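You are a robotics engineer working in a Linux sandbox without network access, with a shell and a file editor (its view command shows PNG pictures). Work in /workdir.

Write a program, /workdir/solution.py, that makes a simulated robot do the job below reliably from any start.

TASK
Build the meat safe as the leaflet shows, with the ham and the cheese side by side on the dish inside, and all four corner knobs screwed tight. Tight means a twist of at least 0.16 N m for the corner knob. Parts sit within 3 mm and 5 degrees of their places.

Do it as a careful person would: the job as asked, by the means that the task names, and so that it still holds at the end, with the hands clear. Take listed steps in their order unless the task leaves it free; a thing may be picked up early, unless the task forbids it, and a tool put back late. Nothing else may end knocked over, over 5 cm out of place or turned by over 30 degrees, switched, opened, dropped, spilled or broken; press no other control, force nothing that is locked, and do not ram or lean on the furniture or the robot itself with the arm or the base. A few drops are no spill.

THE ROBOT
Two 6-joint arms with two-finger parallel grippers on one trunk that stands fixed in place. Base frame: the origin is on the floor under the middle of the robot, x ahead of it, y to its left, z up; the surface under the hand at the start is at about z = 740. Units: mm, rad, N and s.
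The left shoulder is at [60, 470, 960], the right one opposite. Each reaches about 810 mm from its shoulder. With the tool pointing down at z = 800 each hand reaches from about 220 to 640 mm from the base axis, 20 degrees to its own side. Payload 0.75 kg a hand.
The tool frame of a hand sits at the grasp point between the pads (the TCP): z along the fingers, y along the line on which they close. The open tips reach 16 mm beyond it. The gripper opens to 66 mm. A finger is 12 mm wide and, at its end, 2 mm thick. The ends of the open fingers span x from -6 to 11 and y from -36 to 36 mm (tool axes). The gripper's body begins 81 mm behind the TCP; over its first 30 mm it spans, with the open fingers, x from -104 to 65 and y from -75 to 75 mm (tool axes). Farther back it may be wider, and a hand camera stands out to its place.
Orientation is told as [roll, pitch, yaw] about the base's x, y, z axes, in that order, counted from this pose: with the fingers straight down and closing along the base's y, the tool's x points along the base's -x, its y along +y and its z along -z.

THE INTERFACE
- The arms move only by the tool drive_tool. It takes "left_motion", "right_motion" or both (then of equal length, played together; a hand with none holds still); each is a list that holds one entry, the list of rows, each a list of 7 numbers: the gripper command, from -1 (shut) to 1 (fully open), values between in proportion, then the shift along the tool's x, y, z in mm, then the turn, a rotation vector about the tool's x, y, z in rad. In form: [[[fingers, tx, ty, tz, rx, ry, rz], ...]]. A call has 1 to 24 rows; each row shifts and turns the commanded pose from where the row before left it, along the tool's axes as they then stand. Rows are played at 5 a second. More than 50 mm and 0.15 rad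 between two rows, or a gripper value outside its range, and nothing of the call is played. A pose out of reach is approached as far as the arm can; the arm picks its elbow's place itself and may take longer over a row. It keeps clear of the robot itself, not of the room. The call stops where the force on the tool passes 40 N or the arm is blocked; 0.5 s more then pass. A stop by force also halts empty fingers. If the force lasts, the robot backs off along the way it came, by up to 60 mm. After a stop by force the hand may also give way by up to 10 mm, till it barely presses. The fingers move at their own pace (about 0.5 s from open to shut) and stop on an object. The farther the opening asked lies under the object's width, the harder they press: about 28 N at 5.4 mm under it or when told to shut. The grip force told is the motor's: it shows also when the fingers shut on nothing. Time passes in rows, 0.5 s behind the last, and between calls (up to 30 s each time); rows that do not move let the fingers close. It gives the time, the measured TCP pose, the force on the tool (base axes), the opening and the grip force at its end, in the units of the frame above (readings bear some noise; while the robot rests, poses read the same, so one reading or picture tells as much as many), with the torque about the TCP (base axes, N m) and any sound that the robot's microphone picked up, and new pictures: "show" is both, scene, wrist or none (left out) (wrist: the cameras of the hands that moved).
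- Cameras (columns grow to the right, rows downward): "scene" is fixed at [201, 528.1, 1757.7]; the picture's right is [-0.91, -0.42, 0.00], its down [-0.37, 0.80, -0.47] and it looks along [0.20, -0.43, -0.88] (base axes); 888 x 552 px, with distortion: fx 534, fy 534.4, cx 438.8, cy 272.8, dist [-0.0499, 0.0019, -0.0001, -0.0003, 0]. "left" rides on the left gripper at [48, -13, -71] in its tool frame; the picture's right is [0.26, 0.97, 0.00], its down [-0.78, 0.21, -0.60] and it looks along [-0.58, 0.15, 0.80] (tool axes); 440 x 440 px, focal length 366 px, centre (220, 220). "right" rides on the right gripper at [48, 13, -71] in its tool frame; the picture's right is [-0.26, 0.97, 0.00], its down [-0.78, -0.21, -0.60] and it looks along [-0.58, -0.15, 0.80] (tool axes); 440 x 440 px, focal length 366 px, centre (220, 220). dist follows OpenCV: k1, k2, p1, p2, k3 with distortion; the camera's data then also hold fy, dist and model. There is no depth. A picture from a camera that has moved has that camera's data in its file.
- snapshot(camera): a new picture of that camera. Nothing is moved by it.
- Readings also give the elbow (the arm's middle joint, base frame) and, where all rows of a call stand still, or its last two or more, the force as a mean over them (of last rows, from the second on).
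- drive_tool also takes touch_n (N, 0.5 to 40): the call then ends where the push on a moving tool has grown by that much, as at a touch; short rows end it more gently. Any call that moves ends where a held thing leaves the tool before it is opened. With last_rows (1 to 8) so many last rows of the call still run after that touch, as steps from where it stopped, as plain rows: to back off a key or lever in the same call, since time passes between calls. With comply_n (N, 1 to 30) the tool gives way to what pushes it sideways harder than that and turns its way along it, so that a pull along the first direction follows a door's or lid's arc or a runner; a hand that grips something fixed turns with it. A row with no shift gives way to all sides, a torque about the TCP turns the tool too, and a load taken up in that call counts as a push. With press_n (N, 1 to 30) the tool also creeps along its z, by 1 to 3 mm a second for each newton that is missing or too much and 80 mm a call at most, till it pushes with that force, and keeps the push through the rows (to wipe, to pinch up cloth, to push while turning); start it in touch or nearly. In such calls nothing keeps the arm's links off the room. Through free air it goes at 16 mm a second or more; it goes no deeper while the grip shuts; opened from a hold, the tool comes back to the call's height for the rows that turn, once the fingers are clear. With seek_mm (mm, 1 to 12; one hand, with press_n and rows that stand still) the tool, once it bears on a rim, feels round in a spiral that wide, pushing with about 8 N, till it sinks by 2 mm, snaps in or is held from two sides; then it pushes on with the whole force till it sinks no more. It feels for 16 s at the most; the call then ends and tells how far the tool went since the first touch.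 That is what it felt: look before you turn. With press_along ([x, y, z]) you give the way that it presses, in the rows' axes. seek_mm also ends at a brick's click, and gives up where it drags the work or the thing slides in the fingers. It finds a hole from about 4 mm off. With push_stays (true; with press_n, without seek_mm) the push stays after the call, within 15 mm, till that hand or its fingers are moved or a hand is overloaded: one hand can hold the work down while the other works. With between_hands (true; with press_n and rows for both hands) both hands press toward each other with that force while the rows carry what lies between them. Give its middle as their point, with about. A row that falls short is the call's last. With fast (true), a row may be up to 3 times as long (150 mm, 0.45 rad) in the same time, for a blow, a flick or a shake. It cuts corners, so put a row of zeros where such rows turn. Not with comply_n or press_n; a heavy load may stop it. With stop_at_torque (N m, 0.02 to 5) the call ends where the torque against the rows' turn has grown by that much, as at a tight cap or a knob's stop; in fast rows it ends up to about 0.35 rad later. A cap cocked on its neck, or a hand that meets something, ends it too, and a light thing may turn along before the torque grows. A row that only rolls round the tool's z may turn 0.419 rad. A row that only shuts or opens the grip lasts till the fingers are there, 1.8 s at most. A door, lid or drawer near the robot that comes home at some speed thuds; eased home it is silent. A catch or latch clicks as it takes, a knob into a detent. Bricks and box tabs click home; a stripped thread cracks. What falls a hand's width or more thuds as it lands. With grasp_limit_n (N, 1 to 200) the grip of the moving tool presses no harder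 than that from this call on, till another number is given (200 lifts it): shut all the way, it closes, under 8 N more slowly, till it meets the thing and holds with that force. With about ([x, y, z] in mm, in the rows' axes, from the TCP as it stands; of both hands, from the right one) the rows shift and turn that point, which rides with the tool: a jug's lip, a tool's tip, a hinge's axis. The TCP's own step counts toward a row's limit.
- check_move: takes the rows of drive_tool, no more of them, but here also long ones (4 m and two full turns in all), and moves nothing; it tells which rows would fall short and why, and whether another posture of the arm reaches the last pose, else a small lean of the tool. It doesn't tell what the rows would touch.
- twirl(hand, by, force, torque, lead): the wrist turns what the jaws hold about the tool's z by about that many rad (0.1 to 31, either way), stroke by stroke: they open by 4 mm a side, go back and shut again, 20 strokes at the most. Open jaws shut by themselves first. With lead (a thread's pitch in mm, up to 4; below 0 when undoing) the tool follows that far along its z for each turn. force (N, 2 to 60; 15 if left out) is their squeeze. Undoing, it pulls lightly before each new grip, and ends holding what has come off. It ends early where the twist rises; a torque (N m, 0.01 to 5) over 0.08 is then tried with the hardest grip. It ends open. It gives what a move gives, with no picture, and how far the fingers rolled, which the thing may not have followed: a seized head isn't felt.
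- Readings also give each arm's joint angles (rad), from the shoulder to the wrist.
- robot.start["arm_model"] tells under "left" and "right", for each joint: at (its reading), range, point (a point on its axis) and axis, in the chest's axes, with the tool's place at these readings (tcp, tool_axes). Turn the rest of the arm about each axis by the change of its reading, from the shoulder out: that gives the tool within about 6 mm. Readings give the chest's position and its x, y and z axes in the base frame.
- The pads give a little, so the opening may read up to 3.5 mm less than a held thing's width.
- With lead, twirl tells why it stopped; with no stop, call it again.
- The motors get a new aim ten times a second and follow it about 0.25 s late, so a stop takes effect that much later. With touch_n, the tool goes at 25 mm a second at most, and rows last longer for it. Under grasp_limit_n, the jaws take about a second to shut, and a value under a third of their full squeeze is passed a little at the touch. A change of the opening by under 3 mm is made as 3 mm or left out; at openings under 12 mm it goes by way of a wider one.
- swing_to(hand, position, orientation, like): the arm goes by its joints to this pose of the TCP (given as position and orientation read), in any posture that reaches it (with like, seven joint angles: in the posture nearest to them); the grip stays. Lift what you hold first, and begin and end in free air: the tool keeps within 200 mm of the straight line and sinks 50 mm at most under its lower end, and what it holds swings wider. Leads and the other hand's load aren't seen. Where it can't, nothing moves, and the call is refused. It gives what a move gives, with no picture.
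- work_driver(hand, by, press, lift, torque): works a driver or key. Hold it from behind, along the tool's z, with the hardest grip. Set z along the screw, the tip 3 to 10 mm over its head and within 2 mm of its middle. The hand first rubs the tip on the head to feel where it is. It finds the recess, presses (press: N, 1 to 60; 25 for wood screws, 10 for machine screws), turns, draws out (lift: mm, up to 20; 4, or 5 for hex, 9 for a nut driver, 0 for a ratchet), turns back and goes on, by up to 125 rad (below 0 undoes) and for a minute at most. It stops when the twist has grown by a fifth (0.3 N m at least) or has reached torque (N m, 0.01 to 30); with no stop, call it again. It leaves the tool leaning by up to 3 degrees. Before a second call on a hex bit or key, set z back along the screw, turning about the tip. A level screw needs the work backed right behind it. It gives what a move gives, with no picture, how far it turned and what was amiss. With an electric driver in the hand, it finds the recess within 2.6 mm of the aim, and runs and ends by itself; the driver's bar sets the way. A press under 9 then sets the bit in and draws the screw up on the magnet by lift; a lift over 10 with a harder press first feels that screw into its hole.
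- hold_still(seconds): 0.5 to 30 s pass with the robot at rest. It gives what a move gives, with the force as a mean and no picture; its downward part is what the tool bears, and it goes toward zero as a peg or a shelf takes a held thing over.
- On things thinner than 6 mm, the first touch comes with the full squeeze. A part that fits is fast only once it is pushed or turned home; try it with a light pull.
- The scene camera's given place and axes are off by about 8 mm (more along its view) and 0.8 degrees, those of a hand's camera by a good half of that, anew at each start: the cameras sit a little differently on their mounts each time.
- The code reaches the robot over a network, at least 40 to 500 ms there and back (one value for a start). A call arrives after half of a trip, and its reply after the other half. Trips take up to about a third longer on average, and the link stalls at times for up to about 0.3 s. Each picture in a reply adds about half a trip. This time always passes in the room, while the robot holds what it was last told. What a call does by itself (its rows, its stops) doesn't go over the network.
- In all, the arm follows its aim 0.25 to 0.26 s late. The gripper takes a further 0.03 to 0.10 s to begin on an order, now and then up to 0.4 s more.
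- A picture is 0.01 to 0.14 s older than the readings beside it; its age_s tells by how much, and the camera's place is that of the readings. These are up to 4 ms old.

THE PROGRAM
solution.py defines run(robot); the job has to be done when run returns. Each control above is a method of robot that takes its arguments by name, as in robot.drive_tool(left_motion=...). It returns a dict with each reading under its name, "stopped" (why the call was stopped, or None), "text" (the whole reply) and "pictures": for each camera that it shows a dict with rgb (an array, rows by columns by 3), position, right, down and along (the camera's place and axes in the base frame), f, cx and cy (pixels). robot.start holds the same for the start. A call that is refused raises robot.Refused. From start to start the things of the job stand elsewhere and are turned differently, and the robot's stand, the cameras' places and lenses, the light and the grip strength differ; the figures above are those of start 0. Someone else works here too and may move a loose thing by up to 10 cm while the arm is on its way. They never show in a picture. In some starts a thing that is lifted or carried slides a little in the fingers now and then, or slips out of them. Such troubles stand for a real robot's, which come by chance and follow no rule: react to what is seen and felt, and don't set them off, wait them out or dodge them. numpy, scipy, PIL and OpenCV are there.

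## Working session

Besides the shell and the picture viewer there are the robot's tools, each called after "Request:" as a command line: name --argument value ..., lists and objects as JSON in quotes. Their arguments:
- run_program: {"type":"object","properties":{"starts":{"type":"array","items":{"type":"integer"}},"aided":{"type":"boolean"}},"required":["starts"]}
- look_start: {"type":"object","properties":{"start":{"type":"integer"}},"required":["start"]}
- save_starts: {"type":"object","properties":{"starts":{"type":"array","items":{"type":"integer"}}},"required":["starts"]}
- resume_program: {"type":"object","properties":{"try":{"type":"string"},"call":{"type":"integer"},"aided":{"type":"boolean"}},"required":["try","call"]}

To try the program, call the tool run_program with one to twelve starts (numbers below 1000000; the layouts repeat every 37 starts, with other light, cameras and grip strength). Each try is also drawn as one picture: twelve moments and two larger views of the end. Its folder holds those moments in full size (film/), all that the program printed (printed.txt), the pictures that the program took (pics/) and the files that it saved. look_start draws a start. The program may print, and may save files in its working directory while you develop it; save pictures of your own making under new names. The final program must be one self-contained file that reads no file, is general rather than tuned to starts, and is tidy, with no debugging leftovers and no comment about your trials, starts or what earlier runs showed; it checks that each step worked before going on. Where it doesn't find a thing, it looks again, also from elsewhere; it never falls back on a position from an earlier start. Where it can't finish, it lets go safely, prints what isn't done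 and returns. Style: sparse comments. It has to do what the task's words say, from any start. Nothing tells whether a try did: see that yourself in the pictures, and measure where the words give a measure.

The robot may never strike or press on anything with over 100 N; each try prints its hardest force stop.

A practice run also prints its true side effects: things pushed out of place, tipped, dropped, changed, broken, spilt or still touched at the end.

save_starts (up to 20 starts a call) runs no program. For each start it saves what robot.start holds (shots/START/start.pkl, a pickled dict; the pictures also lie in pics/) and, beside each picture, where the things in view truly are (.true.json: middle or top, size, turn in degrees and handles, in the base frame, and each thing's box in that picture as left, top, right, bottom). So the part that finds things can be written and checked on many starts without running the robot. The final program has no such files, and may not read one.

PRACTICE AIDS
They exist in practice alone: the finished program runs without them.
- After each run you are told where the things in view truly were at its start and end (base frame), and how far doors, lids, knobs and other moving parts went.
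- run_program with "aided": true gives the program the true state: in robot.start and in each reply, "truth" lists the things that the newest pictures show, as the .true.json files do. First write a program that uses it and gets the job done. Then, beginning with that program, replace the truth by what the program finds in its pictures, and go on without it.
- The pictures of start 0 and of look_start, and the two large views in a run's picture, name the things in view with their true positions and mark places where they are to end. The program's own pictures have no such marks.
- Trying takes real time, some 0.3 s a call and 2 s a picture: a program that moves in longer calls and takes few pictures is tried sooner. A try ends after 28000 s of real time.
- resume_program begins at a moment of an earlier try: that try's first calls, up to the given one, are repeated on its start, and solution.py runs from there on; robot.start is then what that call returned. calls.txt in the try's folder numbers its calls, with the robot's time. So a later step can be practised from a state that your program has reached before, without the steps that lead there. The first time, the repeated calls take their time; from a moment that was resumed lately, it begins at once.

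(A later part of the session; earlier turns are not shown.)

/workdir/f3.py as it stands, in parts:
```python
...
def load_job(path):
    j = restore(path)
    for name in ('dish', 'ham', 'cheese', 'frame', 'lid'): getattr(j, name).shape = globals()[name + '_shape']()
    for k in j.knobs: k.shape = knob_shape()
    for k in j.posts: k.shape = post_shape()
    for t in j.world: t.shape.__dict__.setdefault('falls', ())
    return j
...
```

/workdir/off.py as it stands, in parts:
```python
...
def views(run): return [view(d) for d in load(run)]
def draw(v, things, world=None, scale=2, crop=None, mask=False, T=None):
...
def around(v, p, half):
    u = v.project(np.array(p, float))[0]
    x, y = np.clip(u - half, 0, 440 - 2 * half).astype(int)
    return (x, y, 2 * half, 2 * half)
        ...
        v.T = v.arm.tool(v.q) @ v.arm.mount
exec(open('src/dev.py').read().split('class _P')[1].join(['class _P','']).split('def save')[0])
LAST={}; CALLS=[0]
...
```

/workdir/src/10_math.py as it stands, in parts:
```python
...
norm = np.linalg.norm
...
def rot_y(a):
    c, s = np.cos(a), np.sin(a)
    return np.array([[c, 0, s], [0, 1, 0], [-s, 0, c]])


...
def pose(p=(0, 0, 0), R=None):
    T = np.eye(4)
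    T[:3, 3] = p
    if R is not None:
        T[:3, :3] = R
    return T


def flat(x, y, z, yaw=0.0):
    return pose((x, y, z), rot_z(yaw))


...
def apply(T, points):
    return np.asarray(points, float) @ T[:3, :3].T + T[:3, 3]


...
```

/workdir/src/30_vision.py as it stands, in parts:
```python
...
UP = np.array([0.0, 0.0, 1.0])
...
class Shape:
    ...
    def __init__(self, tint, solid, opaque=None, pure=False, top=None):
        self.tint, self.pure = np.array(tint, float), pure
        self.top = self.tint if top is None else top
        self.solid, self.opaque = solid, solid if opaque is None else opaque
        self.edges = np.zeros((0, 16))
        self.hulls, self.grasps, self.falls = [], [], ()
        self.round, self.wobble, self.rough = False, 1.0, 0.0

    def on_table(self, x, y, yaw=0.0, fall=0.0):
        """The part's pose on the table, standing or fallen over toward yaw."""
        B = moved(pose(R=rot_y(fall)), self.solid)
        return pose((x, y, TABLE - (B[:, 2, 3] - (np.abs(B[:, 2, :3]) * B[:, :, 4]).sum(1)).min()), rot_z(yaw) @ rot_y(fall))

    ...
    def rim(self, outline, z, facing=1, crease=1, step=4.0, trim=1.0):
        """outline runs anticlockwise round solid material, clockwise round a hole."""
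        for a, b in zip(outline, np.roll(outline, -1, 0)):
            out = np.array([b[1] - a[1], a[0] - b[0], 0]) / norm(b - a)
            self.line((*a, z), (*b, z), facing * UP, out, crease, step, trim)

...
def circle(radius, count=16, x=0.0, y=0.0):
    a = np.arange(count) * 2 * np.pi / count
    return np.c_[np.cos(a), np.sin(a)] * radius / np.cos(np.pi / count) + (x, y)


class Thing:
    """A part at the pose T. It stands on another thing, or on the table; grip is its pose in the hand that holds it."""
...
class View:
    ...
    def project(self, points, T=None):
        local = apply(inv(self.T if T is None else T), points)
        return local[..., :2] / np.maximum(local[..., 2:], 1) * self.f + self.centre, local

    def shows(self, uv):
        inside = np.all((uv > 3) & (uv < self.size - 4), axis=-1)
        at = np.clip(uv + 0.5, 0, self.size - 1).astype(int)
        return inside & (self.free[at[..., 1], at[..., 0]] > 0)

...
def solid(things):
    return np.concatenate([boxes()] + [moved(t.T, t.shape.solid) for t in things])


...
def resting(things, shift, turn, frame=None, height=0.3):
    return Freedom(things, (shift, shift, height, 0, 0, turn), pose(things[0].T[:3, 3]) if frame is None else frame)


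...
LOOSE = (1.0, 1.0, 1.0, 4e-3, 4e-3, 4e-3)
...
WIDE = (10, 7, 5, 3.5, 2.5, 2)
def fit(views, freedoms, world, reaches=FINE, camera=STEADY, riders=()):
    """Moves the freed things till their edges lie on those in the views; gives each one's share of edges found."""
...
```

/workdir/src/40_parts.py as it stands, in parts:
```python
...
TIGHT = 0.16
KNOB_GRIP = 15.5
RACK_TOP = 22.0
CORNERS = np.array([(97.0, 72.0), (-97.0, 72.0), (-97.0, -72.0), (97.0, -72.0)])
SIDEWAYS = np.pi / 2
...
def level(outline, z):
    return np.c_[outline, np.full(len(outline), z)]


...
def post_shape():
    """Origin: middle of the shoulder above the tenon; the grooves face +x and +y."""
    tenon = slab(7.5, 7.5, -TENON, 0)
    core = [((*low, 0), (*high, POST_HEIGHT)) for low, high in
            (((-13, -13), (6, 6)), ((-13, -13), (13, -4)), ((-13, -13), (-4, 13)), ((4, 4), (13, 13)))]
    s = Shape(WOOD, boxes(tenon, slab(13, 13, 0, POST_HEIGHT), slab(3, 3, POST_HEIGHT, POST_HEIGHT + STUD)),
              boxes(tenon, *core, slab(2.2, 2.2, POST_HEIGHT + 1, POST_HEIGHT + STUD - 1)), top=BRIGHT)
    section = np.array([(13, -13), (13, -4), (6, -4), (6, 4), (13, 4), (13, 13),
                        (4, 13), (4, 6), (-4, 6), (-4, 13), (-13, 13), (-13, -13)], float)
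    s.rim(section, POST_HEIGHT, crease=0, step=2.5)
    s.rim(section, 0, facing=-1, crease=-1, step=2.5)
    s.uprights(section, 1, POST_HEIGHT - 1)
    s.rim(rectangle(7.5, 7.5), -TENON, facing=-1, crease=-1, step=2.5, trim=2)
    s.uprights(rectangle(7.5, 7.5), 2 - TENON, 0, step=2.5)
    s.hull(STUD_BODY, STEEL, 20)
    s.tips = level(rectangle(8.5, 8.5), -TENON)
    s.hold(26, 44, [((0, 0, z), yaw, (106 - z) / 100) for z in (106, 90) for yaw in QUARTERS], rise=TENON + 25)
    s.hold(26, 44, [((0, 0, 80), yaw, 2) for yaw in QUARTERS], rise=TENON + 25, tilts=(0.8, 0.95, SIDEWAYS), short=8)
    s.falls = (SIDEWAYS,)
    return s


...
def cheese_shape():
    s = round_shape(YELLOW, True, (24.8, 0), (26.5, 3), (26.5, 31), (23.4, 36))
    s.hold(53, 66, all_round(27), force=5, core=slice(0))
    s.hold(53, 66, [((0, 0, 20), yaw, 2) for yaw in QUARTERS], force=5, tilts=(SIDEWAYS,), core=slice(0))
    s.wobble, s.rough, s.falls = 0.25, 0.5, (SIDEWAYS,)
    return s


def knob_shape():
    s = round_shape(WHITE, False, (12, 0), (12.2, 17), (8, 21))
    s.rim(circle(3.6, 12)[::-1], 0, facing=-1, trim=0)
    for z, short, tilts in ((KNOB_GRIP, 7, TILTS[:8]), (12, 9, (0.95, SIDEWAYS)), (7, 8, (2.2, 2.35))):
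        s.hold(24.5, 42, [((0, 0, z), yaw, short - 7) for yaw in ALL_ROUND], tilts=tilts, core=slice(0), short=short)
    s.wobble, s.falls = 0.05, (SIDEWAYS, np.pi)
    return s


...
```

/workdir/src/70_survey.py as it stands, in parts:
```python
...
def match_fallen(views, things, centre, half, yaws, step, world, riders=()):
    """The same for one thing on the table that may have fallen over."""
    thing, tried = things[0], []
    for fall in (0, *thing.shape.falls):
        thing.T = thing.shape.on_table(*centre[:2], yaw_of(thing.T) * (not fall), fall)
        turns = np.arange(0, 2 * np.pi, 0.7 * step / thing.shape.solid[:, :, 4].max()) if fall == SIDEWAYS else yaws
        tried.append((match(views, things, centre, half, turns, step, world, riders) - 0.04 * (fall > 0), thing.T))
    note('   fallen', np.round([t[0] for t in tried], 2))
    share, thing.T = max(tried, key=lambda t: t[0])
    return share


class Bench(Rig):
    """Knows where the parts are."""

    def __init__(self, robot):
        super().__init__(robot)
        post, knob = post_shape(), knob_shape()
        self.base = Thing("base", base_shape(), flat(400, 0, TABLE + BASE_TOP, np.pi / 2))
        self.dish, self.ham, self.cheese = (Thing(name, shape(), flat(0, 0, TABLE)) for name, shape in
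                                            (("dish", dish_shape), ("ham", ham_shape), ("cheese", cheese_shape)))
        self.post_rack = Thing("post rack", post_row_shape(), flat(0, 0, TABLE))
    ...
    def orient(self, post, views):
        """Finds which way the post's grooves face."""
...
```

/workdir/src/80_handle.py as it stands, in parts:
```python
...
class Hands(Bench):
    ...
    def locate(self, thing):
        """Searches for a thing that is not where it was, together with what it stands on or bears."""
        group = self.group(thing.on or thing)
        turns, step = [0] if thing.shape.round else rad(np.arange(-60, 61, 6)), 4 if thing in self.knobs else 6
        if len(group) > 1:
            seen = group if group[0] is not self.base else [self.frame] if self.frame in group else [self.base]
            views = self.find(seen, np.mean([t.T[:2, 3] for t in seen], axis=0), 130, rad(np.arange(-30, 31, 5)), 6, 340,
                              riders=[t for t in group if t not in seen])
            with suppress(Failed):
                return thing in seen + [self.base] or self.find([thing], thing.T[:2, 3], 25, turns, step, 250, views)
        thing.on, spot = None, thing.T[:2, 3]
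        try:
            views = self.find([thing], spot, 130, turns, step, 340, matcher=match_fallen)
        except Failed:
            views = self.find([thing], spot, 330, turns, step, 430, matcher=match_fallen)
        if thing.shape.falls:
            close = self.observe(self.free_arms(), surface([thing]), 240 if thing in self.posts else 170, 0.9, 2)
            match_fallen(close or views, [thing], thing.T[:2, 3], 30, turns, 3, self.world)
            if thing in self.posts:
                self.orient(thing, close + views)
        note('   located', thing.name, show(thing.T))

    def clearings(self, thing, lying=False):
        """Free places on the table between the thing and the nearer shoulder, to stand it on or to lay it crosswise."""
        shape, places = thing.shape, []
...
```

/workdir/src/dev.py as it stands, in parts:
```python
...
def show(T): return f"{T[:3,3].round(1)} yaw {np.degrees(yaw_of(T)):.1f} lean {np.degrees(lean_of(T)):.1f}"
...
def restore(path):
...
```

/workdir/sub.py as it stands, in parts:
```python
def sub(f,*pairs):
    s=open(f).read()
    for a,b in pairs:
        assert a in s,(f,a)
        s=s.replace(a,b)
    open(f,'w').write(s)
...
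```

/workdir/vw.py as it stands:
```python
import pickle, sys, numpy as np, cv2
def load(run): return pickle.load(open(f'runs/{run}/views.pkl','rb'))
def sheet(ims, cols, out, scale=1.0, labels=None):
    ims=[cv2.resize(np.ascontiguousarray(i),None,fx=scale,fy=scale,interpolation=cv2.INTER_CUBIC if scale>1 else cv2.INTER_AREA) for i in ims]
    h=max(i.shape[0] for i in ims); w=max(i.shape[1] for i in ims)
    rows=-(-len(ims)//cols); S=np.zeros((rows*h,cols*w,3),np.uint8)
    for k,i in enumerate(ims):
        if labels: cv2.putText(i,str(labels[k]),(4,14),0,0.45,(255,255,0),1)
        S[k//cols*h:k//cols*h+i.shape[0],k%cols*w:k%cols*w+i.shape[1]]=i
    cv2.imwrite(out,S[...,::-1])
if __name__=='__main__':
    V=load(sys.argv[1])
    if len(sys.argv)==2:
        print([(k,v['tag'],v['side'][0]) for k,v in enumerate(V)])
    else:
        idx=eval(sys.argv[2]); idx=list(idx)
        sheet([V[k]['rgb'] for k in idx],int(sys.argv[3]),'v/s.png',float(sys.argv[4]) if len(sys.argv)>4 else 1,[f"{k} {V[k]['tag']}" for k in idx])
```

```bash
cd /workdir; cut -c1-200 runs/044_start117/log.txt | head -120
```

```text
   find knob 0 0 [ 405. -128.  740.] yaw 0.0 lean 0.0
   find knob 1 0 [ 405. -128.  740.] yaw 0.0 lean 0.0
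   fallen [0.89 0.75 0.86]
   find knob 2 0.89 [ 392.7 -124.4  740. ] yaw -4.0 lean 0.0
   fallen [0.82 0.58 0.71]
   located knob [ 392.7 -124.6  740.2] yaw 1.9 lean 0.0
CHECKPOINT drop call 1120 cpu 14
PLAN knob right 2.8 tilt 46 [ 1.92 -4.64 20.38]   to [ 97.   72.  141.9] yaw -112.5 lean 0.0 call 1120
   refind knob [4] share 0.60 of 47 moved [-0.61  1.48  1.36 -0.    0.   -0.46]
   refind knob [4, 5] share 0.67 of 48 moved [ 0.25 -0.7   1.   -0.    0.   -0.69]
   refind knob [4, 5, 6] share 0.56 of 48 moved [-0.03 -0.08  0.17 -0.    0.   -0.66]
   shut 23.5 miss [ 0.4   1.41  1.32 -0.38  0.08 -0.02]
   study knob [7] share 0.62 of 25 moved [-7.7  -1.23  4.63 -0.    0.01  0.  ]
   study knob [8, 9, 10] share 0.67 of 95 moved [ 8.56  1.17 -4.55 -0.    0.03  0.  ] base 54/67 [0.65 1.12 0.08] post 104/136 [-0.89 -1.   -0.01]
   try 0 15:+1.3(0.2) 12:-0.8(1.0) 11:-0.8(1.2) 10:+3.0(1.4) 10:+1.0(0.3) 3:+4.0(1.8) 2:+5.3(0.9) [-1.2 -5.5  1.3]
   study knob [11, 12] share 0.73 of 59 moved [-0.76  0.21 -0.87  0.   -0.03 -0.  ] base 53/61 [-0.23  0.39 -0.09] post 78/92 [ 0.33 -0.25  0.43]
   try 1 15:+1.1(0.3) 12:+0.7(1.0) 11:-0.6(1.5) 10:+0.1(1.1) 10:-2.2(0.4) 3:+5.3(1.3) 2:+6.2(1.8) [-1.3 -3.4  4.9]
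   study knob [13, 14] share 0.64 of 59 moved [-0.38  0.18 -0.24  0.   -0.02 -0.  ] base 50/56 [-0.17 -0.65  0.01] post 82/95 [0.03 0.8  0.17]
   try 2 15:+4.5(1.8) 12:-2.0(1.3) 11:-2.6(1.1) 10:-1.4(0.1) 3:+5.5(2.0) 2:+6.6(2.3) [1.4 3.6 5.5]
   study knob [15, 16] share 0.68 of 57 moved [ 0.3  -0.42  0.53  0.    0.01 -0.  ] base 50/56 [ 0.65  0.29 -0.07] post 86/92 [-0.66 -0.28 -0.16]
   try 3 15:+2.6(1.3) 12:+2.4(0.7) 11:+1.0(1.1) 10:-0.1(0.8) 3:+5.2(1.8) 2:+6.0(2.4) [1.7 1.9 8. ]
   study knob [17, 18, 19] share 0.66 of 98 moved [-0.37  0.35  0.26  0.    0.03  0.  ] base 3/9 [0.37 0.33 0.16] post 57/76 [ 0.04 -0.61  0.16]
   try 4 15:-3.4(1.4) 15:+1.9(0.9) 12:-0.7(0.5) 11:+0.6(0.9) 10:+2.9(0.5) 3:+5.2(1.8) 2:+6.1(1.9) [0.9 0.4 6.4]
   study knob [20, 21] share 0.71 of 59 moved [-0.29 -0.26 -0.27 -0.    0.01  0.  ] base 3/4 [ 0.6  -1.51  0.68] post 32/41 [-0.25  0.17  0.18]
   try 5 15:+1.4(0.8) 12:+1.7(1.4) 11:-0.5(1.0) 10:+0.2(0.8) 3:+5.7(2.3) 2:+6.5(2.5) [2.4 4.6 7.8]
   study knob [22, 23] share 0.71 of 59 moved [-0.24 -0.29  0.64  0.    0.06  0.  ] base 3/3 [ 0.37 -0.02 -0.02] post 31/41 [-0.44  0.14 -0.25]
   try 6 15:-0.7(1.7) 12:-0.2(1.5) 11:-3.2(0.6) 3:+5.2(2.0) 2:+6.2(1.8) [-0.4 -0.9  7.2]
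   study knob [24, 25] share 0.63 of 60 moved [-0.08 -0.11  0.22  0.    0.05  0.  ] base 3/3 [0.06 0.05 0.01] post 27/41 [ 0.14 -0.1  -0.06]
   try 7 15:-0.1(1.3) 12:+2.5(0.7) 11:-0.3(0.8) 3:+5.0(1.4) 2:+6.0(1.6) [-1.7 -1.3  6.4]
   study knob [26, 27, 28] share 0.57 of 95 moved [ 0.6   0.48 -1.08  0.   -0.02  0.  ] base 41/43 [-1.2   1.08 -0.65] post 47/64 [ 0.65  0.08 -0.49]
   study knob [26, 27, 28] share 0.59 of 141 moved [ 0.1   0.12 -0.09 -0.   -0.03  0.  ] base 41/43 [-0.16  0.16 -0.04] post 41/43 [ 0.16 -0.01  0.05]
   try 8 15:-1.4(1.3) 12:+0.3(0.4) 11:+0.5(1.3) 10:-0.9(0.7) 3:+5.5(2.1) 2:+6.5(2.5) [-1.6 -2.4  5.7]
   study knob [29, 30] share 0.55 of 62 moved [ 1.9  -0.41  2.45 -0.    0.01  0.  ] base 15/15 [0.67 0.14 0.03] post 32/45 [-0.7  -0.06  0.24]
   study knob [29, 30] share 0.52 of 34 moved [-0.05 -0.05  0.04 -0.    0.01  0.  ] base 15/15 [ 0.09 -0.02  0.01] post 33/45 [-0.09  0.05  0.09]
   try 9 15:-1.0(1.2) 12:+1.6(1.0) 11:-0.1(0.9) 10:-0.2(0.5) 3:+3.9(0.9) 2:+3.3(0.9) [-2.4 -5.6  2.9]
   study knob [31, 32] share 0.53 of 61 moved [ 0.05  0.18 -0.2  -0.   -0.01  0.  ] base 16/16 [-0.04 -0.42  0.04] post 34/45 [0.15 0.38 0.09]
   study knob [31, 32] share 0.52 of 66 moved [ 0.01 -0.02 -0.01 -0.   -0.01  0.  ] base 16/16 [ 0.01 -0.01 -0.  ] post 34/45 [-0.01  0.04  0.02]
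   try 10 15:+0.6(0.7) 12:-1.9(1.9) 11:+0.7(0.9) 10:+5.4(1.5) 10:-1.3(0.9) 3:+2.5(2.1) 2:+3.5(1.7) [0.1 1.1 3.3]
   study knob [33, 34] share 0.52 of 63 moved [-0.14 -0.09  0.13 -0.   -0.    0.  ] base 16/16 [-0.05  0.06 -0.03] post 33/45 [ 0.03  0.14 -0.36]
   study knob [33, 34] share 0.52 of 80 moved [ 0.03 -0.01 -0.01 -0.   -0.    0.  ] base 16/16 [-0.02  0.02  0.  ] post 34/45 [ 0.03  0.03 -0.1 ]
   try 11 15:-2.4(0.9) 12:-2.0(1.0) 11:-1.2(0.6) 3:+2.6(0.8) 2:+3.5(0.9) [-0.9 -3.   3.9]
TROUBLE the knob does not go in
PLAN knob right 0.4 tilt 46 [ 1.5  -4.16 21.39]   to [ 97.   72.  141.9] yaw -112.5 lean 0.0 call 1273
   study knob [35, 36, 37] share 0.60 of 98 moved [-1.54  0.44 -2.1  -0.   -0.01  0.  ] base 14/20 [-0.6   0.59 -0.15] post 75/98 [ 0.28 -0.38  0.48]
   study knob [35, 36, 37] share 0.59 of 86 moved [-0.04  0.   -0.03 -0.   -0.01  0.  ] base 14/20 [-0.04  0.11 -0.01] post 77/106 [0.01 0.01 0.27]
   try 0 15:-1.0(0.7) 12:-0.4(1.5) 11:-3.3(1.6) 10:-1.9(0.2) 3:+5.3(1.8) 2:+6.2(1.5) [-2.5 -5.1  3.2]
   study knob [38, 39] share 0.59 of 60 moved [-0.42 -0.62  1.11 -0.    0.04  0.  ] base 5/9 [ 0.58 -0.09 -0.05] post 38/64 [-0.72  0.32  0.34]
   study knob [38, 39] share 0.59 of 60 moved [-0.   -0.11  0.1  -0.    0.03  0.  ] base 5/9 [ 0.05 -0.05 -0.  ] post 42/68 [-0.05  0.14  0.25]
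   try 1 15:+0.2(1.4) 12:+0.5(0.9) 11:+1.5(0.8) 3:+4.8(0.5) 2:+5.6(2.6) [1.1 2.3 8. ]
   study knob [40, 41] share 0.73 of 59 moved [-0.13  0.24 -0.6  -0.    0.01  0.  ] base 4/8 [-0.38 -0.05  0.05] post 41/62 [ 0.34 -0.11 -0.02]
   try 2 15:-0.7(0.7) 12:-2.0(0.6) 11:-1.4(0.7) 3:+5.0(1.4) 2:+6.0(0.6) [-0.6 -1.8  6.6]
   study knob [42, 43] share 0.75 of 60 moved [-1.25 -0.13 -1.25 -0.    0.03  0.  ] base 4/8 [-0.52  0.23  0.03] post 45/68 [ 0.79 -0.21  0.05]
   try 3 15:+1.9(0.6) 12:-2.2(0.8) 11:+2.3(1.0) 10:+2.3(1.6) 10:-0.7(0.7) 3:+6.9(1.9) 2:+7.9(2.6) [0.8 1.6 8.1]
   study knob [44, 45, 46] share 0.62 of 92 moved [ 2.04  0.59  0.31 -0.    0.01  0.  ] base 32/53 [ 0.05 -0.42 -0.01] post 48/63 [ 0.02  0.16 -0.49]
   study knob [44, 45, 46] share 0.61 of 143 moved [ 0.01  0.03 -0.   -0.    0.   -0.  ] base 32/53 [-0.    0.01 -0.01] post 37/43 [ 0.01  0.02 -0.16]
   try 4 15:+0.3(1.1) 12:-1.0(0.4) 11:-0.5(0.9) 10:+0.2(1.1) 10:+0.5(0.7) 3:+5.2(0.8) 2:+6.4(1.2) [ 0.1 -1.7  3.7]
   study knob [47, 48] share 0.73 of 62 moved [-0.27 -0.18  0.3  -0.    0.    0.  ] base 11/22 [ 0.19 -0.18 -0.02] post 32/42 [-0.23  0.28  0.17]
   try 5 15:+4.5(0.7) 12:-4.1(2.1) 11:-2.7(0.7) 3:+5.1(2.1) 2:+6.3(2.4) [-0.6 -1.1  5.8]
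   study knob [49, 50] share 0.53 of 61 moved [-2.07 -0.26 -2.02 -0.   -0.02  0.  ] base 12/21 [-0.49  0.68 -0.1 ] post 28/42 [ 0.45 -0.36 -0.33]
   study knob [49, 50] share 0.53 of 39 moved [ 0.15 -0.02 -0.11 -0.   -0.02  0.  ] base 12/21 [-0.06  0.1  -0.02] post 30/42 [ 0.08 -0.02 -0.16]
   try 6 15:-0.8(1.8) 12:+2.1(0.7) 11:+0.7(1.1) 10:+0.6(1.4) 10:+0.5(0.9) 3:+8.0(2.5) 2:+9.0(3.0) [-1.7 -1.4  6.9]
   study knob [51, 52] share 0.61 of 52 moved [ 2.18  0.2   2.   -0.    0.    0.  ] base 11/20 [ 0.43 -0.48  0.07] post 32/42 [-0.31  0.59 -0.01]
   study knob [51, 52] share 0.61 of 62 moved [-0.04 -0.02  0.02 -0.    0.    0.  ] base 11/20 [ 0.06 -0.04  0.01] post 31/42 [ 0.01  0.04 -0.01]
   try 7 15:+1.8(1.2) 12:+0.4(0.6) 11:-0.5(0.3) 3:+5.2(2.3) 2:+6.2(2.5) [ 0.4 -1.4  7.5]
   study knob [53, 54, 55] share 0.64 of 97 moved [-0.15  0.36  0.26 -0.   -0.   -0.  ] base 11/13 [ 0.35 -0.11  0.13] post 70/86 [-0.28 -0.33  0.1 ]
   try 8 15:-1.6(0.5) 12:+0.8(0.6) 11:-1.3(0.6) 3:+5.0(1.6) 2:+6.0(2.2) [0.1 0.7 8.7]
   study knob [56, 57] share 0.68 of 62 moved [-0.75 -0.01 -0.37 -0.    0.01  0.  ] base 0/0 [-0.27 -0.23  0.03] post 37/50 [ 0.21 -0.03 -0.38]
   try 9 15:-1.0(0.4) 12:-1.9(0.6) 11:-0.4(0.8) 3:+5.9(1.1) 2:+6.8(1.4) [-2.5 -4.8  5. ]
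   study knob [58, 59] share 0.67 of 61 moved [ 0.4  -0.05 -0.37  0.   -0.02 -0.  ] base 0/0 [-0.46  0.32 -0.03] post 35/51 [ 0.43 -0.27 -0.03]
   try 10 15:-1.5(2.1) 12:+1.9(2.3) 11:-2.7(1.0) 10:+1.9(1.3) 10:-1.6(0.8) 3:+5.7(1.4) 2:+6.7(1.5) [-2.6 -7.4  3.3]
   study knob [60, 61] share 0.76 of 62 moved [ 0.23 -0.05  0.66 -0.    0.02  0.  ] base 0/0 [ 0.55 -0.02 -0.02] post 35/50 [-0.56 -0.06  0.04]
   try 11 15:+1.6(1.3) 12:+1.2(2.0) 11:-3.3(0.9) 10:-2.3(1.1) 10:+5.6(1.0) 3:+5.0(2.9) 2:+6.1(3.3) [1.5 3.6 6.1]
TROUBLE the knob does not go in
PLAN knob right 0.7 tilt 46 [ 1.74 -3.66 18.75]   to [ 97.   72.  141.9] yaw -112.5 lean 0.0 call 1409
   study knob [62, 63, 64] share 0.56 of 100 moved [ 0.17  0.01  0.28 -0.    0.01  0.  ] base 21/24 [ 0.18 -0.1  -0.08] post 64/83 [-0.32  0.34  0.4 ]
   study knob [62, 63, 64] share 0.54 of 103 moved [-0.05 -0.01  0.   -0.    0.01  0.  ] base 21/24 [ 0.02 -0.    0.  ] post 63/82 [-0.05 -0.01  0.13]
   try 0 15:-4.9(1.3) 15:+1.1(2.8) 12:-0.2(0.5) 11:-1.9(0.9) 10:-1.4(0.4) 3:+4.9(2.4) 2:+5.8(2.5) [1.7 2.3 6.9]
   study knob [65, 66] share 0.60 of 58 moved [-0.81 -0.24 -0.27  0.    0.01 -0.  ] base 8/12 [-0.11  0.18 -0.  ] post 33/42 [ 0.2  -0.08  0.12]
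   study knob [65, 66] share 0.38 of 70 moved [ 0.  0.  0. -0. -0. -0.] base 8/12 [0. 0. 0.] post 32/41 [ 0. -0.  0.]
   try 1    study knob [67, 68, 69] share 0.49 of 101 moved [ 1.56  0.28  0.32 -0.    0.01  0.  ] base 34/35 [ 0.07 -0.31  0.08] post 55/72 [ 0.09 -0.04 -0.4 ]
   study knob [67, 68, 69] share 0.47 of 109 moved [ 0.32  0.01  0.19  0.   -0.   -0.  ] base 34/35 [-0.06  0.04 -0.01] post 53/72 [ 0.07 -0.11 -0.15]
   try 2 15:-2.3(1.9) 12:+1.0(0.8) 11:-0.8(1.3) 10:-2.9(1.6) 10:-1.2(0.6) 3:+3.8(1.4) 2:+4.8(1.7) [-2.7 -6.5  3.4]
   study knob [70, 71] share 0.55 of 63 moved [ 0.67 -0.26  1.57 -0.    0.    0.  ] base 15/15 [ 0.45 -0.21  0.02] post 31/43 [-0.43  0.31 -0.07]
   study knob [70, 71] share 0.55 of 36 moved [ 0.05 -0.08 -0.04 -0.    0.    0.  ] base 15/15 [-0.    0.03  0.  ] post 31/43 [0.04 0.04 0.01]
   try 3 15:-1.0(1.2) 12:-0.2(0.4) 11:-1.2(2.6) 10:+4.4(1.2) 10:-1.7(0.6) 3:+2.4(0.4) 2:+3.4(0.8) [0.1 0.1 3.3]
   study knob [72, 73, 74] share 0.64 of 97 moved [-1.52  0.57 -1.93  0.    0.01 -0.  ] base 1/1 [-0.3   0.24 -0.05] post 58/78 [ 0.02 -0.35  0.15]
   try 4 15:-2.4(1.7) 12:-4.6(1.2) 11:-0.4(0.9) 10:+0.2(0.7) 3:+4.9(1.7) 2:+5.7(2.3) [1.3 1.7 6.4]
   study knob [75, 76] share 0.60 of 59 moved [-0.69 -0.58 -0.15 -0.    0.01  0.  ] base 0/0 [-0.12  0.09 -0.08] post 25/39 [-0.   -0.    0.21]
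   study knob [75, 76] share 0.58 of 54 moved [ 0.01 -0.09 -0.01 -0.    0.01  0.  ] base 0/0 [-0.04 -0.03 -0.02] post 25/39 [0.03 0.04 0.07]
   try 5 15:+5.9(1.0) 12:+0.7(0.3) 11:-1.7(1.0) 10:+1.5(0.3) 3:+5.1(2.0) 2:+6.4(2.3) [-2.8 -5.5  3. ]
   study knob [77, 78] share 0.70 of 60 moved [-0.46  0.09 -0.45  0.   -0.02 -0.  ] base 0/0 [-0.26  0.12  0.14] post 29/39 [ 0.6  -0.36  0.12]
   try 6 15:-0.2(0.5) 12:+1.0(1.2) 11:-2.4(1.0) 10:-1.4(0.6) 3:+5.9(2.0) 2:+7.1(2.0) [-1.8 -4.1  5.3]
   study knob [79, 80] share 0.67 of 60 moved [ 0.1  -0.16  0.2  -0.    0.01  0.  ] base 0/0 [-0.02  0.17 -0.05] post 27/39 [-0.   -0.03 -0.12]
   try 7 15:+1.3(1.3) 12:+0.2(0.6) 11:+2.9(0.5) 3:+5.7(2.0) 2:+6.8(2.1) [-1.4 -3.2  5.6]
   study knob [81, 82, 83] share 0.54 of 102 moved [ 0.87  0.54 -0.05 -0.   -0.01  0.  ] base 24/25 [ 0.11 -0.21  0.04] post 56/73 [-0.03  0.33 -0.13]
   study knob [81, 82, 83] share 0.50 of 110 moved [ 0.36  0.07 -0.04 -0.   -0.02  0.  ] base 23/24 [ 0.04  0.09 -0.01] post 57/73 [ 0.02 -0.02 -0.03]
   try 8 15:+1.7(0.9) 12:-1.1(1.1) 11:-1.4(0.6) 3:+5.0(2.1) 2:+6.0(2.3) [-0.5 -1.6  5.6]
   study knob [84, 85] share 0.60 of 64 moved [ 1.68 -0.25  2.4  -0.   -0.03  0.  ] base 11/14 [ 0.09 -0.5   0.01] post 28/39 [-0.26  0.51  0.  ]
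   study knob [84, 85] share 0.60 of 96 moved [-0.05 -0.04  0.09 -0.   -0.03  0.  ] base 11/14 [ 0.05 -0.12  0.02] post 25/30 [-0.12  0.13 -0.04]
   try 9 15:+3.0(1.5) 12:+3.1(1.8) 11:+0.7(0.2) 3:+2.2(1.0) 2:+3.2(1.2) [-2.1 -5.4  4.5]
   study knob [86, 87] share 0.59 of 64 moved [-0.18 -0.05 -0.28 -0.   -0.02  0.  ] base 10/14 [-0.    0.28 -0.01] post 29/38 [ 0.08 -0.16 -0.07]
   study knob [86, 87] share 0.59 of 67 moved [ 0.06  0.   -0.03 -0.   -0.02  0.  ] base 10/14 [-0.02  0.03 -0.01] post 27/38 [0.02 0.05 0.05]
   try 10 15:+4.5(2.1) 12:-6.0(1.6) 11:-5.4(1.7) 10:+2.5(2.2) 10:+0.3(1.2) 10:+0.3(1.5) 10:+7.1(1.7) 10:+7.4(1.7) 10:-4.5(1.3) 3:+2.7(2.5) 2:+3.4(2.6) [3.5 7.3 1.3]
   study knob [88, 89] share 0.55 of 63 moved [ 0.13  0.28  0.18 -0.   -0.02  0.  ] base 9/14 [-0.07 -0.21  0.03] post 29/39 [0.08 0.12 0.03]
   study knob [88, 89] share 0.55 of 54 moved [ 0.02  0.01 -0.01 -0.   -0.02  0.  ] base 9/14 [-0.01  0.   -0.  ] post 29/39 [0.   0.01 0.02]
   try 11 15:+2.0(0.8) 12:-0.6(0.6) 11:-0.8(0.9) 10:+0.6(0.5) 3:+2.3(1.2) 2:+3.1(2.0) [1.2 2.4 7.4]
TROUBLE the knob does not go in
PLAN knob right 0.4 tilt 46 [ 1.76 -3.53 21.73]   to [ 97.   72.  141.9] yaw -112.5 lean 0.0 call 1547
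   study knob [90, 91, 92] share 0.59 of 101 moved [-1.97 -0.14 -1.71 -0.    0.01  0.  ] base 14/21 [-0.   0.3 -0.1] post 77/104 [-0.32 -0.13  0.51]
   study knob [90, 91, 92] share 0.63 of 89 moved [ 0.02  0.02 -0.03 -0.    0.01  0.  ] base 14/21 [-0.02  0.04  0.  ] post 75/102 [-0.05 -0.09  0.22]
   try 0 15:+2.3(1.1) 12:+0.7(1.7) 11:-1.8(0.5) 3:+4.9(1.7) 2:+5.8(1.6) [-0.4 -3.1  7.3]
   study knob [93, 94] share 0.76 of 58 moved [-0.66 -0.41 -0.25  0.   -0.01 -0.  ] base 3/8 [-0.28  0.81  0.14] post 38/68 [ 0.6  -1.04  0.15]
   try 1 15:+3.6(1.3) 12:-2.3(0.9) 11:-3.2(1.7) 10:+3.6(1.9) 10:+3.4(1.9) 10:+3.5(0.8) [ 2.3  6.3 -0.9]
   study knob [95, 96] share 0.69 of 59 moved [-0.02  0.06  0.44 -0.    0.01  0.  ] base 2/8 [ 0.18 -0.27 -0.19] post 41/68 [-0.42  0.56 -0.14]
   try 2 15:-2.0(1.4) 12:-1.7(1.2) 11:-0.2(0.1) 3:+5.1(2.2) 2:+6.1(2.7) [1.6 1.6 5.7]
   study knob [97, 98] share 0.57 of 58 moved [-0.47 -0.25 -0.19 -0.    0.01  0.  ] base 2/8 [-0.15  0.15  0.04] post 37/66 [ 0.02 -0.25  0.08]
   study knob [97, 98] share 0.55 of 61 moved [-0.15 -0.2   0.2  -0.    0.01  0.  ] base 2/8 [-0.07  0.37  0.06] post 42/64 [ 0.08 -0.42  0.04]
   try 3 15:+5.5(1.3) 12:-0.1(1.5) 11:-0.1(0.3) 3:+5.6(2.5) 2:+6.6(2.6) [-1.  -1.1  2.5]
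   study knob [99, 100, 101] share 0.52 of 101 moved [ 1.75  0.86 -0.17  0.   -0.01 -0.  ] base 34/36 [ 0.49 -1.2  -0.05] post 62/78 [-0.35  0.94 -0.72]
   study knob [99, 100, 101] share 0.51 of 110 moved [-0.01  0.    0.04  0.   -0.   -0.  ] base 35/36 [ 0.02 -0.01  0.  ] post 62/78 [ 0.02 -0.1  -0.22]
```

View /workdir/runs/044_start117/film.png

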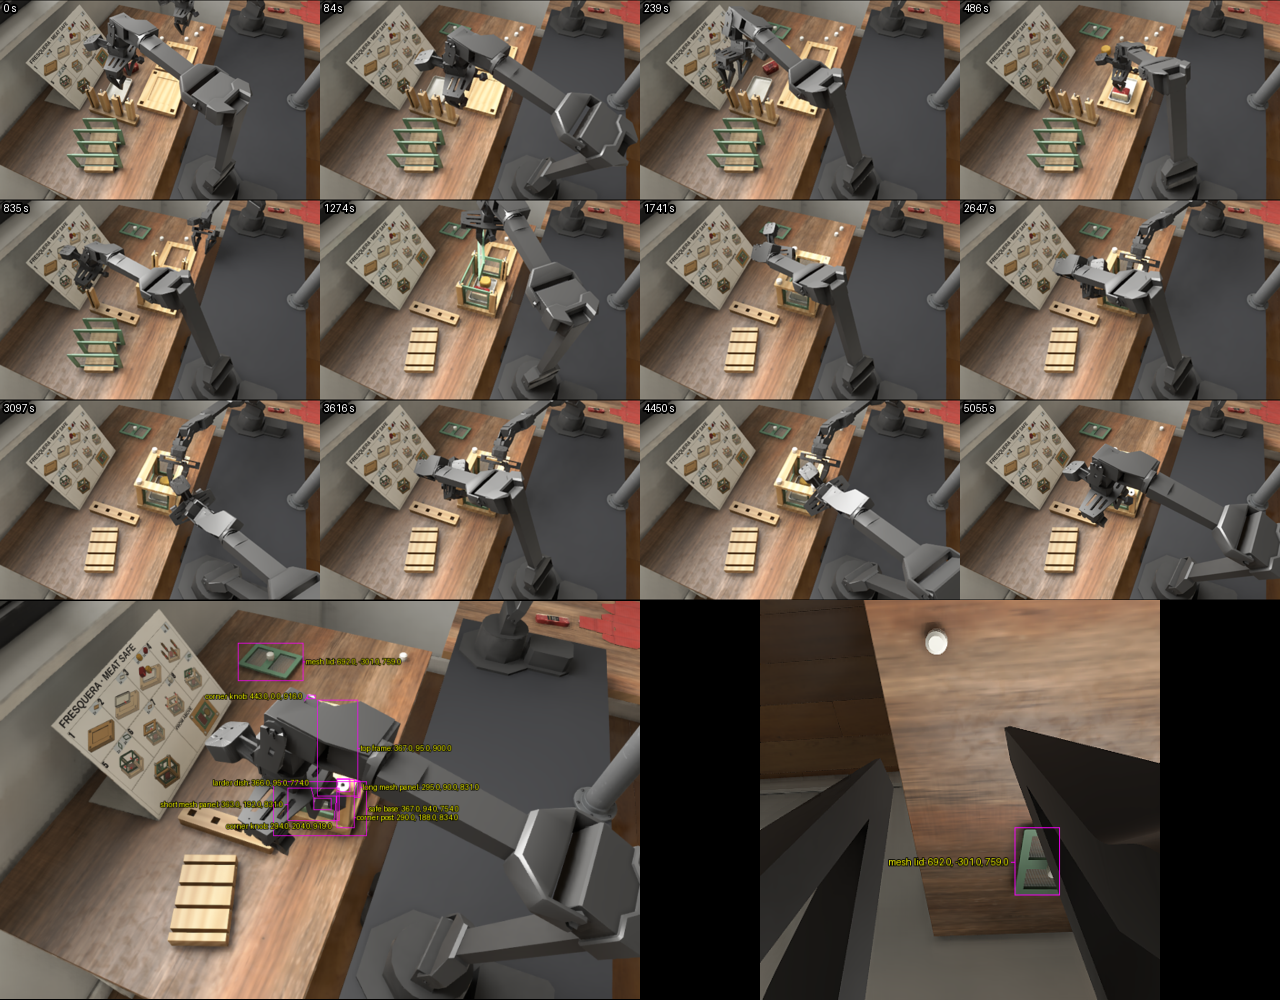

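```bash
cd /workdir; cat > f4.py <<'EOF'
from off import *
V = views('044_start117')
out=[]
for i in (0,1,2,3,4,5):
    v=V[i]
    for fall in (0,np.pi):
        k=Thing('knob',knob_shape(),knob_shape().on_table(392.7,-124.6,0,fall))
        fit([V[2],V[3]],[resting([k],3,0.1)],[],WIDE,LOOSE)
        out.append(cv2.resize(draw(v,[k] if fall else [],[k],6,around(v,(392.7,-124.6,750),45)),(400,400)))
sheet(out,4,'v/s.png',0.8,[str(i//2) for i in range(12)])
EOF
python3 f4.py; tail -30 runs/044_start117/log.txt | cut -c1-200
```

```text
   study knob [347, 348] share 0.61 of 75 moved [-0.55 -0.   -0.34  0.   -0.01 -0.  ] base 13/13 [-0.53  0.19 -0.05] post 38/47 [ 0.43 -0.16 -0.22]
   study knob [347, 348] share 0.61 of 95 moved [ 0.02  0.02 -0.04  0.   -0.01 -0.  ] base 14/14 [-0.04  0.03 -0.01] post 33/34 [-0.   -0.09 -0.16]
   try 6 15:+0.3(0.3) 12:-2.1(0.5) 11:+0.7(0.3) 3:+5.7(1.7) 2:+5.0(3.5) [1.  2.  7.9]
   study knob [349, 350] share 0.50 of 74 moved [ 0.65  0.    0.22  0.    0.01 -0.  ] base 15/15 [ 0.71 -0.27 -0.01] post 37/48 [-0.85  0.27  0.05]
   study knob [349, 350] share 0.56 of 80 moved [ 0.06  0.01  0.07  0.    0.01 -0.  ] base 15/15 [ 0.   -0.02  0.01] post 36/45 [-0.11 -0.    0.04]
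   try 7 15:-3.6(0.5) 15:-2.8(1.5) 12:-2.6(1.2) 11:-0.4(0.2) 3:+4.0(1.3) 2:+4.9(1.8) [ 0.6 -0.5  4.8]
   study knob [351, 352, 353] share 0.55 of 105 moved [-1.99 -0.44  0.47  0.    0.04 -0.  ] base 27/38 [0.02 0.18 0.06] post 80/107 [ 0.37 -0.48 -0.01]
   study knob [351, 352, 353] share 0.48 of 106 moved [ 0.6  -0.08  0.19  0.    0.   -0.  ] base 27/38 [ 0.14 -0.05 -0.  ] post 81/108 [ 0.02 -0.03 -0.06]
   try 8 15:-0.8(1.0) 12:-2.6(1.1) 11:-0.2(0.9) 10:-1.6(0.3) 3:+4.3(1.2) 2:+5.4(2.3) [1.9 1.9 3.3]
   study knob [354, 355] share 0.52 of 69 moved [-0.85  0.06 -0.78  0.    0.02 -0.  ] base 24/30 [-0.58 -0.3  -0.07] post 51/66 [0.39 0.35 0.04]
   study knob [354, 355] share 0.48 of 82 moved [-16.2    0.55  -8.5    0.     0.    -0.  ] base 24/30 [ 0.19 -0.12  0.02] post 50/66 [-0.16  0.06  0.07]
   try 9 15:+10.8(2.6) 12:+13.9(3.9) 11:+14.8(4.1) 10:+15.6(4.3) [ 1.1  2.7 12.8]
   study knob [356, 357] share 0.52 of 48 moved [-0.86  0.55 -0.59  0.    0.01 -0.  ] base 25/31 [-0.84  0.23  0.  ] post 49/66 [ 1.   -0.36 -0.13]
   study knob [356, 357] share 0.50 of 69 moved [-0.08  0.23  0.05  0.    0.01 -0.  ] base 25/31 [ 0.01  0.05 -0.02] post 48/64 [-0.   -0.01 -0.09]
   try 10 15:+12.2(3.3) 12:+15.2(4.2) 11:+15.8(3.5) 10:+16.8(3.4) [ 1.1  1.2 11.3]
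   study knob [358, 359] share 0.42 of 49 moved [ 0.6  -0.56  1.07  0.    0.    0.  ] base 25/31 [1.   0.16 0.04] post 50/66 [-0.92 -0.4  -0.17]
   study knob [358, 359] share 0.50 of 48 moved [  7.3    1.48 -12.95   0.     0.01  -0.  ] base 25/31 [ 0.16 -0.26  0.03] post 49/66 [-0.16  0.26 -0.04]
   try 11 15:+7.9(3.1) 12:+7.7(4.0) 11:+8.6(4.0) 10:+9.4(4.1) [-1.2  0.5  9.9]
TROUBLE the knob does not go in
FAILED the knob is out of reach
Traceback (most recent call last):
  File "solution.py", line 2122, in steps
    getattr(job, step[0])(*step[1:])
    ~~~~~~~~~~~~~~~~~~~~~^^^^^^^^^^^
  File "solution.py", line 2023, in set_knob
    knob = self.install(loose, seats, stopovers)
  File "solution.py", line 1833, in install
    raise Failed(f"the {thing.name} is out of reach")
<run_path>.Failed: the knob is out of reach
   STOP 2941 drive_tool stopped in row 9 (right hand): the force on the tool changed by as much as was asked; the commanded pose now lies on the row's line, as far along as the tool got
```

View /workdir/v/s.png

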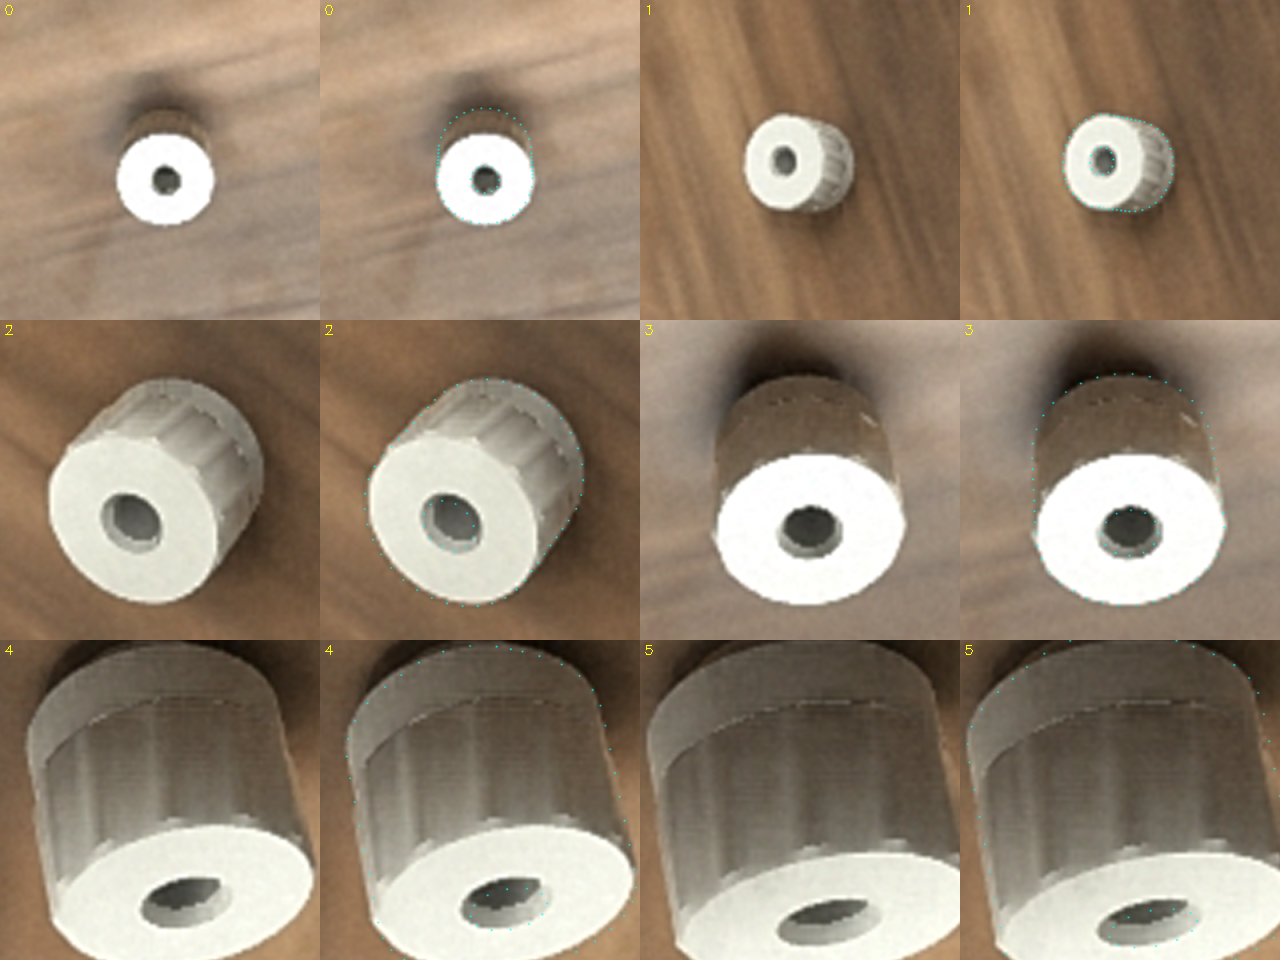

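```bash
cd /workdir; grep -c "does not go in" runs/04[03]_*/log.txt runs/036_*/log.txt | grep -v ":0"; cat > ed1.py <<'EOF'
from sub import *
sub('src/40_parts.py',
 ("    s.rim(circle(3.6, 12)[::-1], 0, facing=-1, trim=0)\n", ""),
 ("    s.wobble, s.falls = 0.05, (SIDEWAYS, np.pi)\n", "    s.wobble, s.lies = 0.05, True\n"),
 ("    s.wobble, s.rough, s.falls = 0.25, 0.5, (SIDEWAYS,)\n", "    s.wobble, s.rough, s.lies = 0.25, 0.5, True\n"),
 ("    s.falls = (SIDEWAYS,)\n", "    s.lies = True\n"),
 ("KNOB_GRIP = 15.5\n", "KNOB_GRIP = 15.5\nKNOB_HEIGHT = 21.0\n"),
 ("(12.2, 17), (8, 21))", "(12.2, 17), (8, KNOB_HEIGHT))"))
sub('src/30_vision.py',
 ("        self.hulls, self.grasps, self.falls = [], [], ()\n        self.round, self.wobble, self.rough = False, 1.0, 0.0\n",
  "        self.hulls, self.grasps = [], []\n        self.round, self.lies, self.wobble, self.rough = False, False, 1.0, 0.0\n"))
sub('src/70_survey.py',
 ("    for fall in (0, *thing.shape.falls):\n", "    for fall in (0, SIDEWAYS)[:1 + thing.shape.lies]:\n"),
 ("thing.shape.solid[:, :, 4].max()) if fall == SIDEWAYS else yaws", "thing.shape.solid[:, :, 4].max()) if fall else yaws"),
 ('''class Bench(Rig):
''', '''def hole_shows(views, T):
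    """Above zero if the views show a dark hole in the middle of a knob's foot at T, below zero if a plain face."""
    spots, evidence = apply(T, level(np.vstack([circle(0.8, 4), circle(7, 8)]), 0)), 0.0
    for view in views:
        uv, sight = view.project(spots)[0], T[:3, 3] - view.T[:3, 3]
        if sight @ T[:3, 2] > 0.3 * norm(sight) and view.shows(uv).all():
            light = view.image[tuple(uv.round().astype(int).T[::-1])].mean(1)
            evidence += 0.72 - light[:4].mean() / np.median(light[4:])
    return evidence


class Bench(Rig):
'''))
sub('src/80_handle.py',
 ("        if thing.shape.falls:\n", "        if thing.shape.lies:\n"),
 ('''                self.orient(thing, close + views)
''', '''                self.orient(thing, close + views)
            other_way = thing.T @ pose(KNOB_HEIGHT * UP, rot_y(np.pi))
            if thing in self.knobs and hole_shows(close + views, other_way) > hole_shows(close + views, thing.T):
                thing.T = other_way
'''))
sub('src/dev.py', ("t.shape.__dict__.setdefault('falls', ())", "t.shape.__dict__.setdefault('lies', False)"))
EOF
python3 ed1.py; sed -i "s/setdefault('falls', ())/setdefault('lies', False)/" f1.py f3.py
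cat > f4.py <<'EOF'
from off import *
for run,idx in (('044_start117',[0,1,2,3,4,5,6]),('043_start117',[291,292,293,294,295])):
    V = views(run)
    k=Thing('knob',knob_shape(),flat(392.7,-124.6,740))
    print(match_fallen([V[i] for i in idx[:4]],[k],np.array([392.,-124]),30,[0],3,[]),show(k.T))
    print([round(hole_shows([V[i]],k.T@pose(21*UP,rot_y(np.pi))),2) for i in idx])
import os
for run in sorted(glob.glob('runs/043_*')):
    run=os.path.basename(run); V=views(run)
    if not os.path.exists(f'runs/{run}/ck_survey.pkl'): continue
    j=restore(f'runs/{run}/ck_survey.pkl')
    ids=[i for i,v in enumerate(V) if 'survey' in v.d['tag']]
    e=[hole_shows([V[i]],k.T@pose(21*UP,rot_y(np.pi))) for k in j.knobs for i in ids]
    print(run,np.round(sorted(x for x in e if x),2)[[0,-3,-2,-1]])
EOF
python3 f4.py
```

```text
runs/043_start116/log.txt:2
runs/043_start117/log.txt:4
runs/036_start101/log.txt:4
runs/036_start102/log.txt:6
runs/036_start110/log.txt:10
   fallen [0.86 0.63]
0.859375 [ 392.7 -124.5  740.2] yaw 2.5 lean 0.0
[np.float32(0.4), np.float32(0.32), np.float32(0.29), np.float32(0.47), np.float32(0.13), np.float32(0.06), 0.0]
   fallen [0.78 0.5 ]
0.7771739130434783 [ 392.1 -124.2  740.3] yaw 4.3 lean 0.0
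[np.float32(0.48), np.float32(0.23), np.float32(-0.01), np.float32(-0.01), 0.0]
043_start101 [-0.48 -0.27 -0.26 -0.2 ]
043_start102 [-0.51 -0.21 -0.21 -0.14]
043_start107 [-0.44 -0.23 -0.22 -0.04]
043_start109 [-0.55 -0.25 -0.2  -0.19]
043_start110 [-0.42 -0.28 -0.26 -0.22]
043_start111 [-0.61 -0.29 -0.28 -0.25]
043_start115 [-0.66 -0.28 -0.28 -0.26]
043_start116 [-0.39 -0.26 -0.24 -0.15]
043_start117 [-0.77 -0.25 -0.16 -0.13]
043_start118 [-0.58 -0.3  -0.3  -0.29]
043_start68 [-0.47 -0.27 -0.23 -0.21]
```

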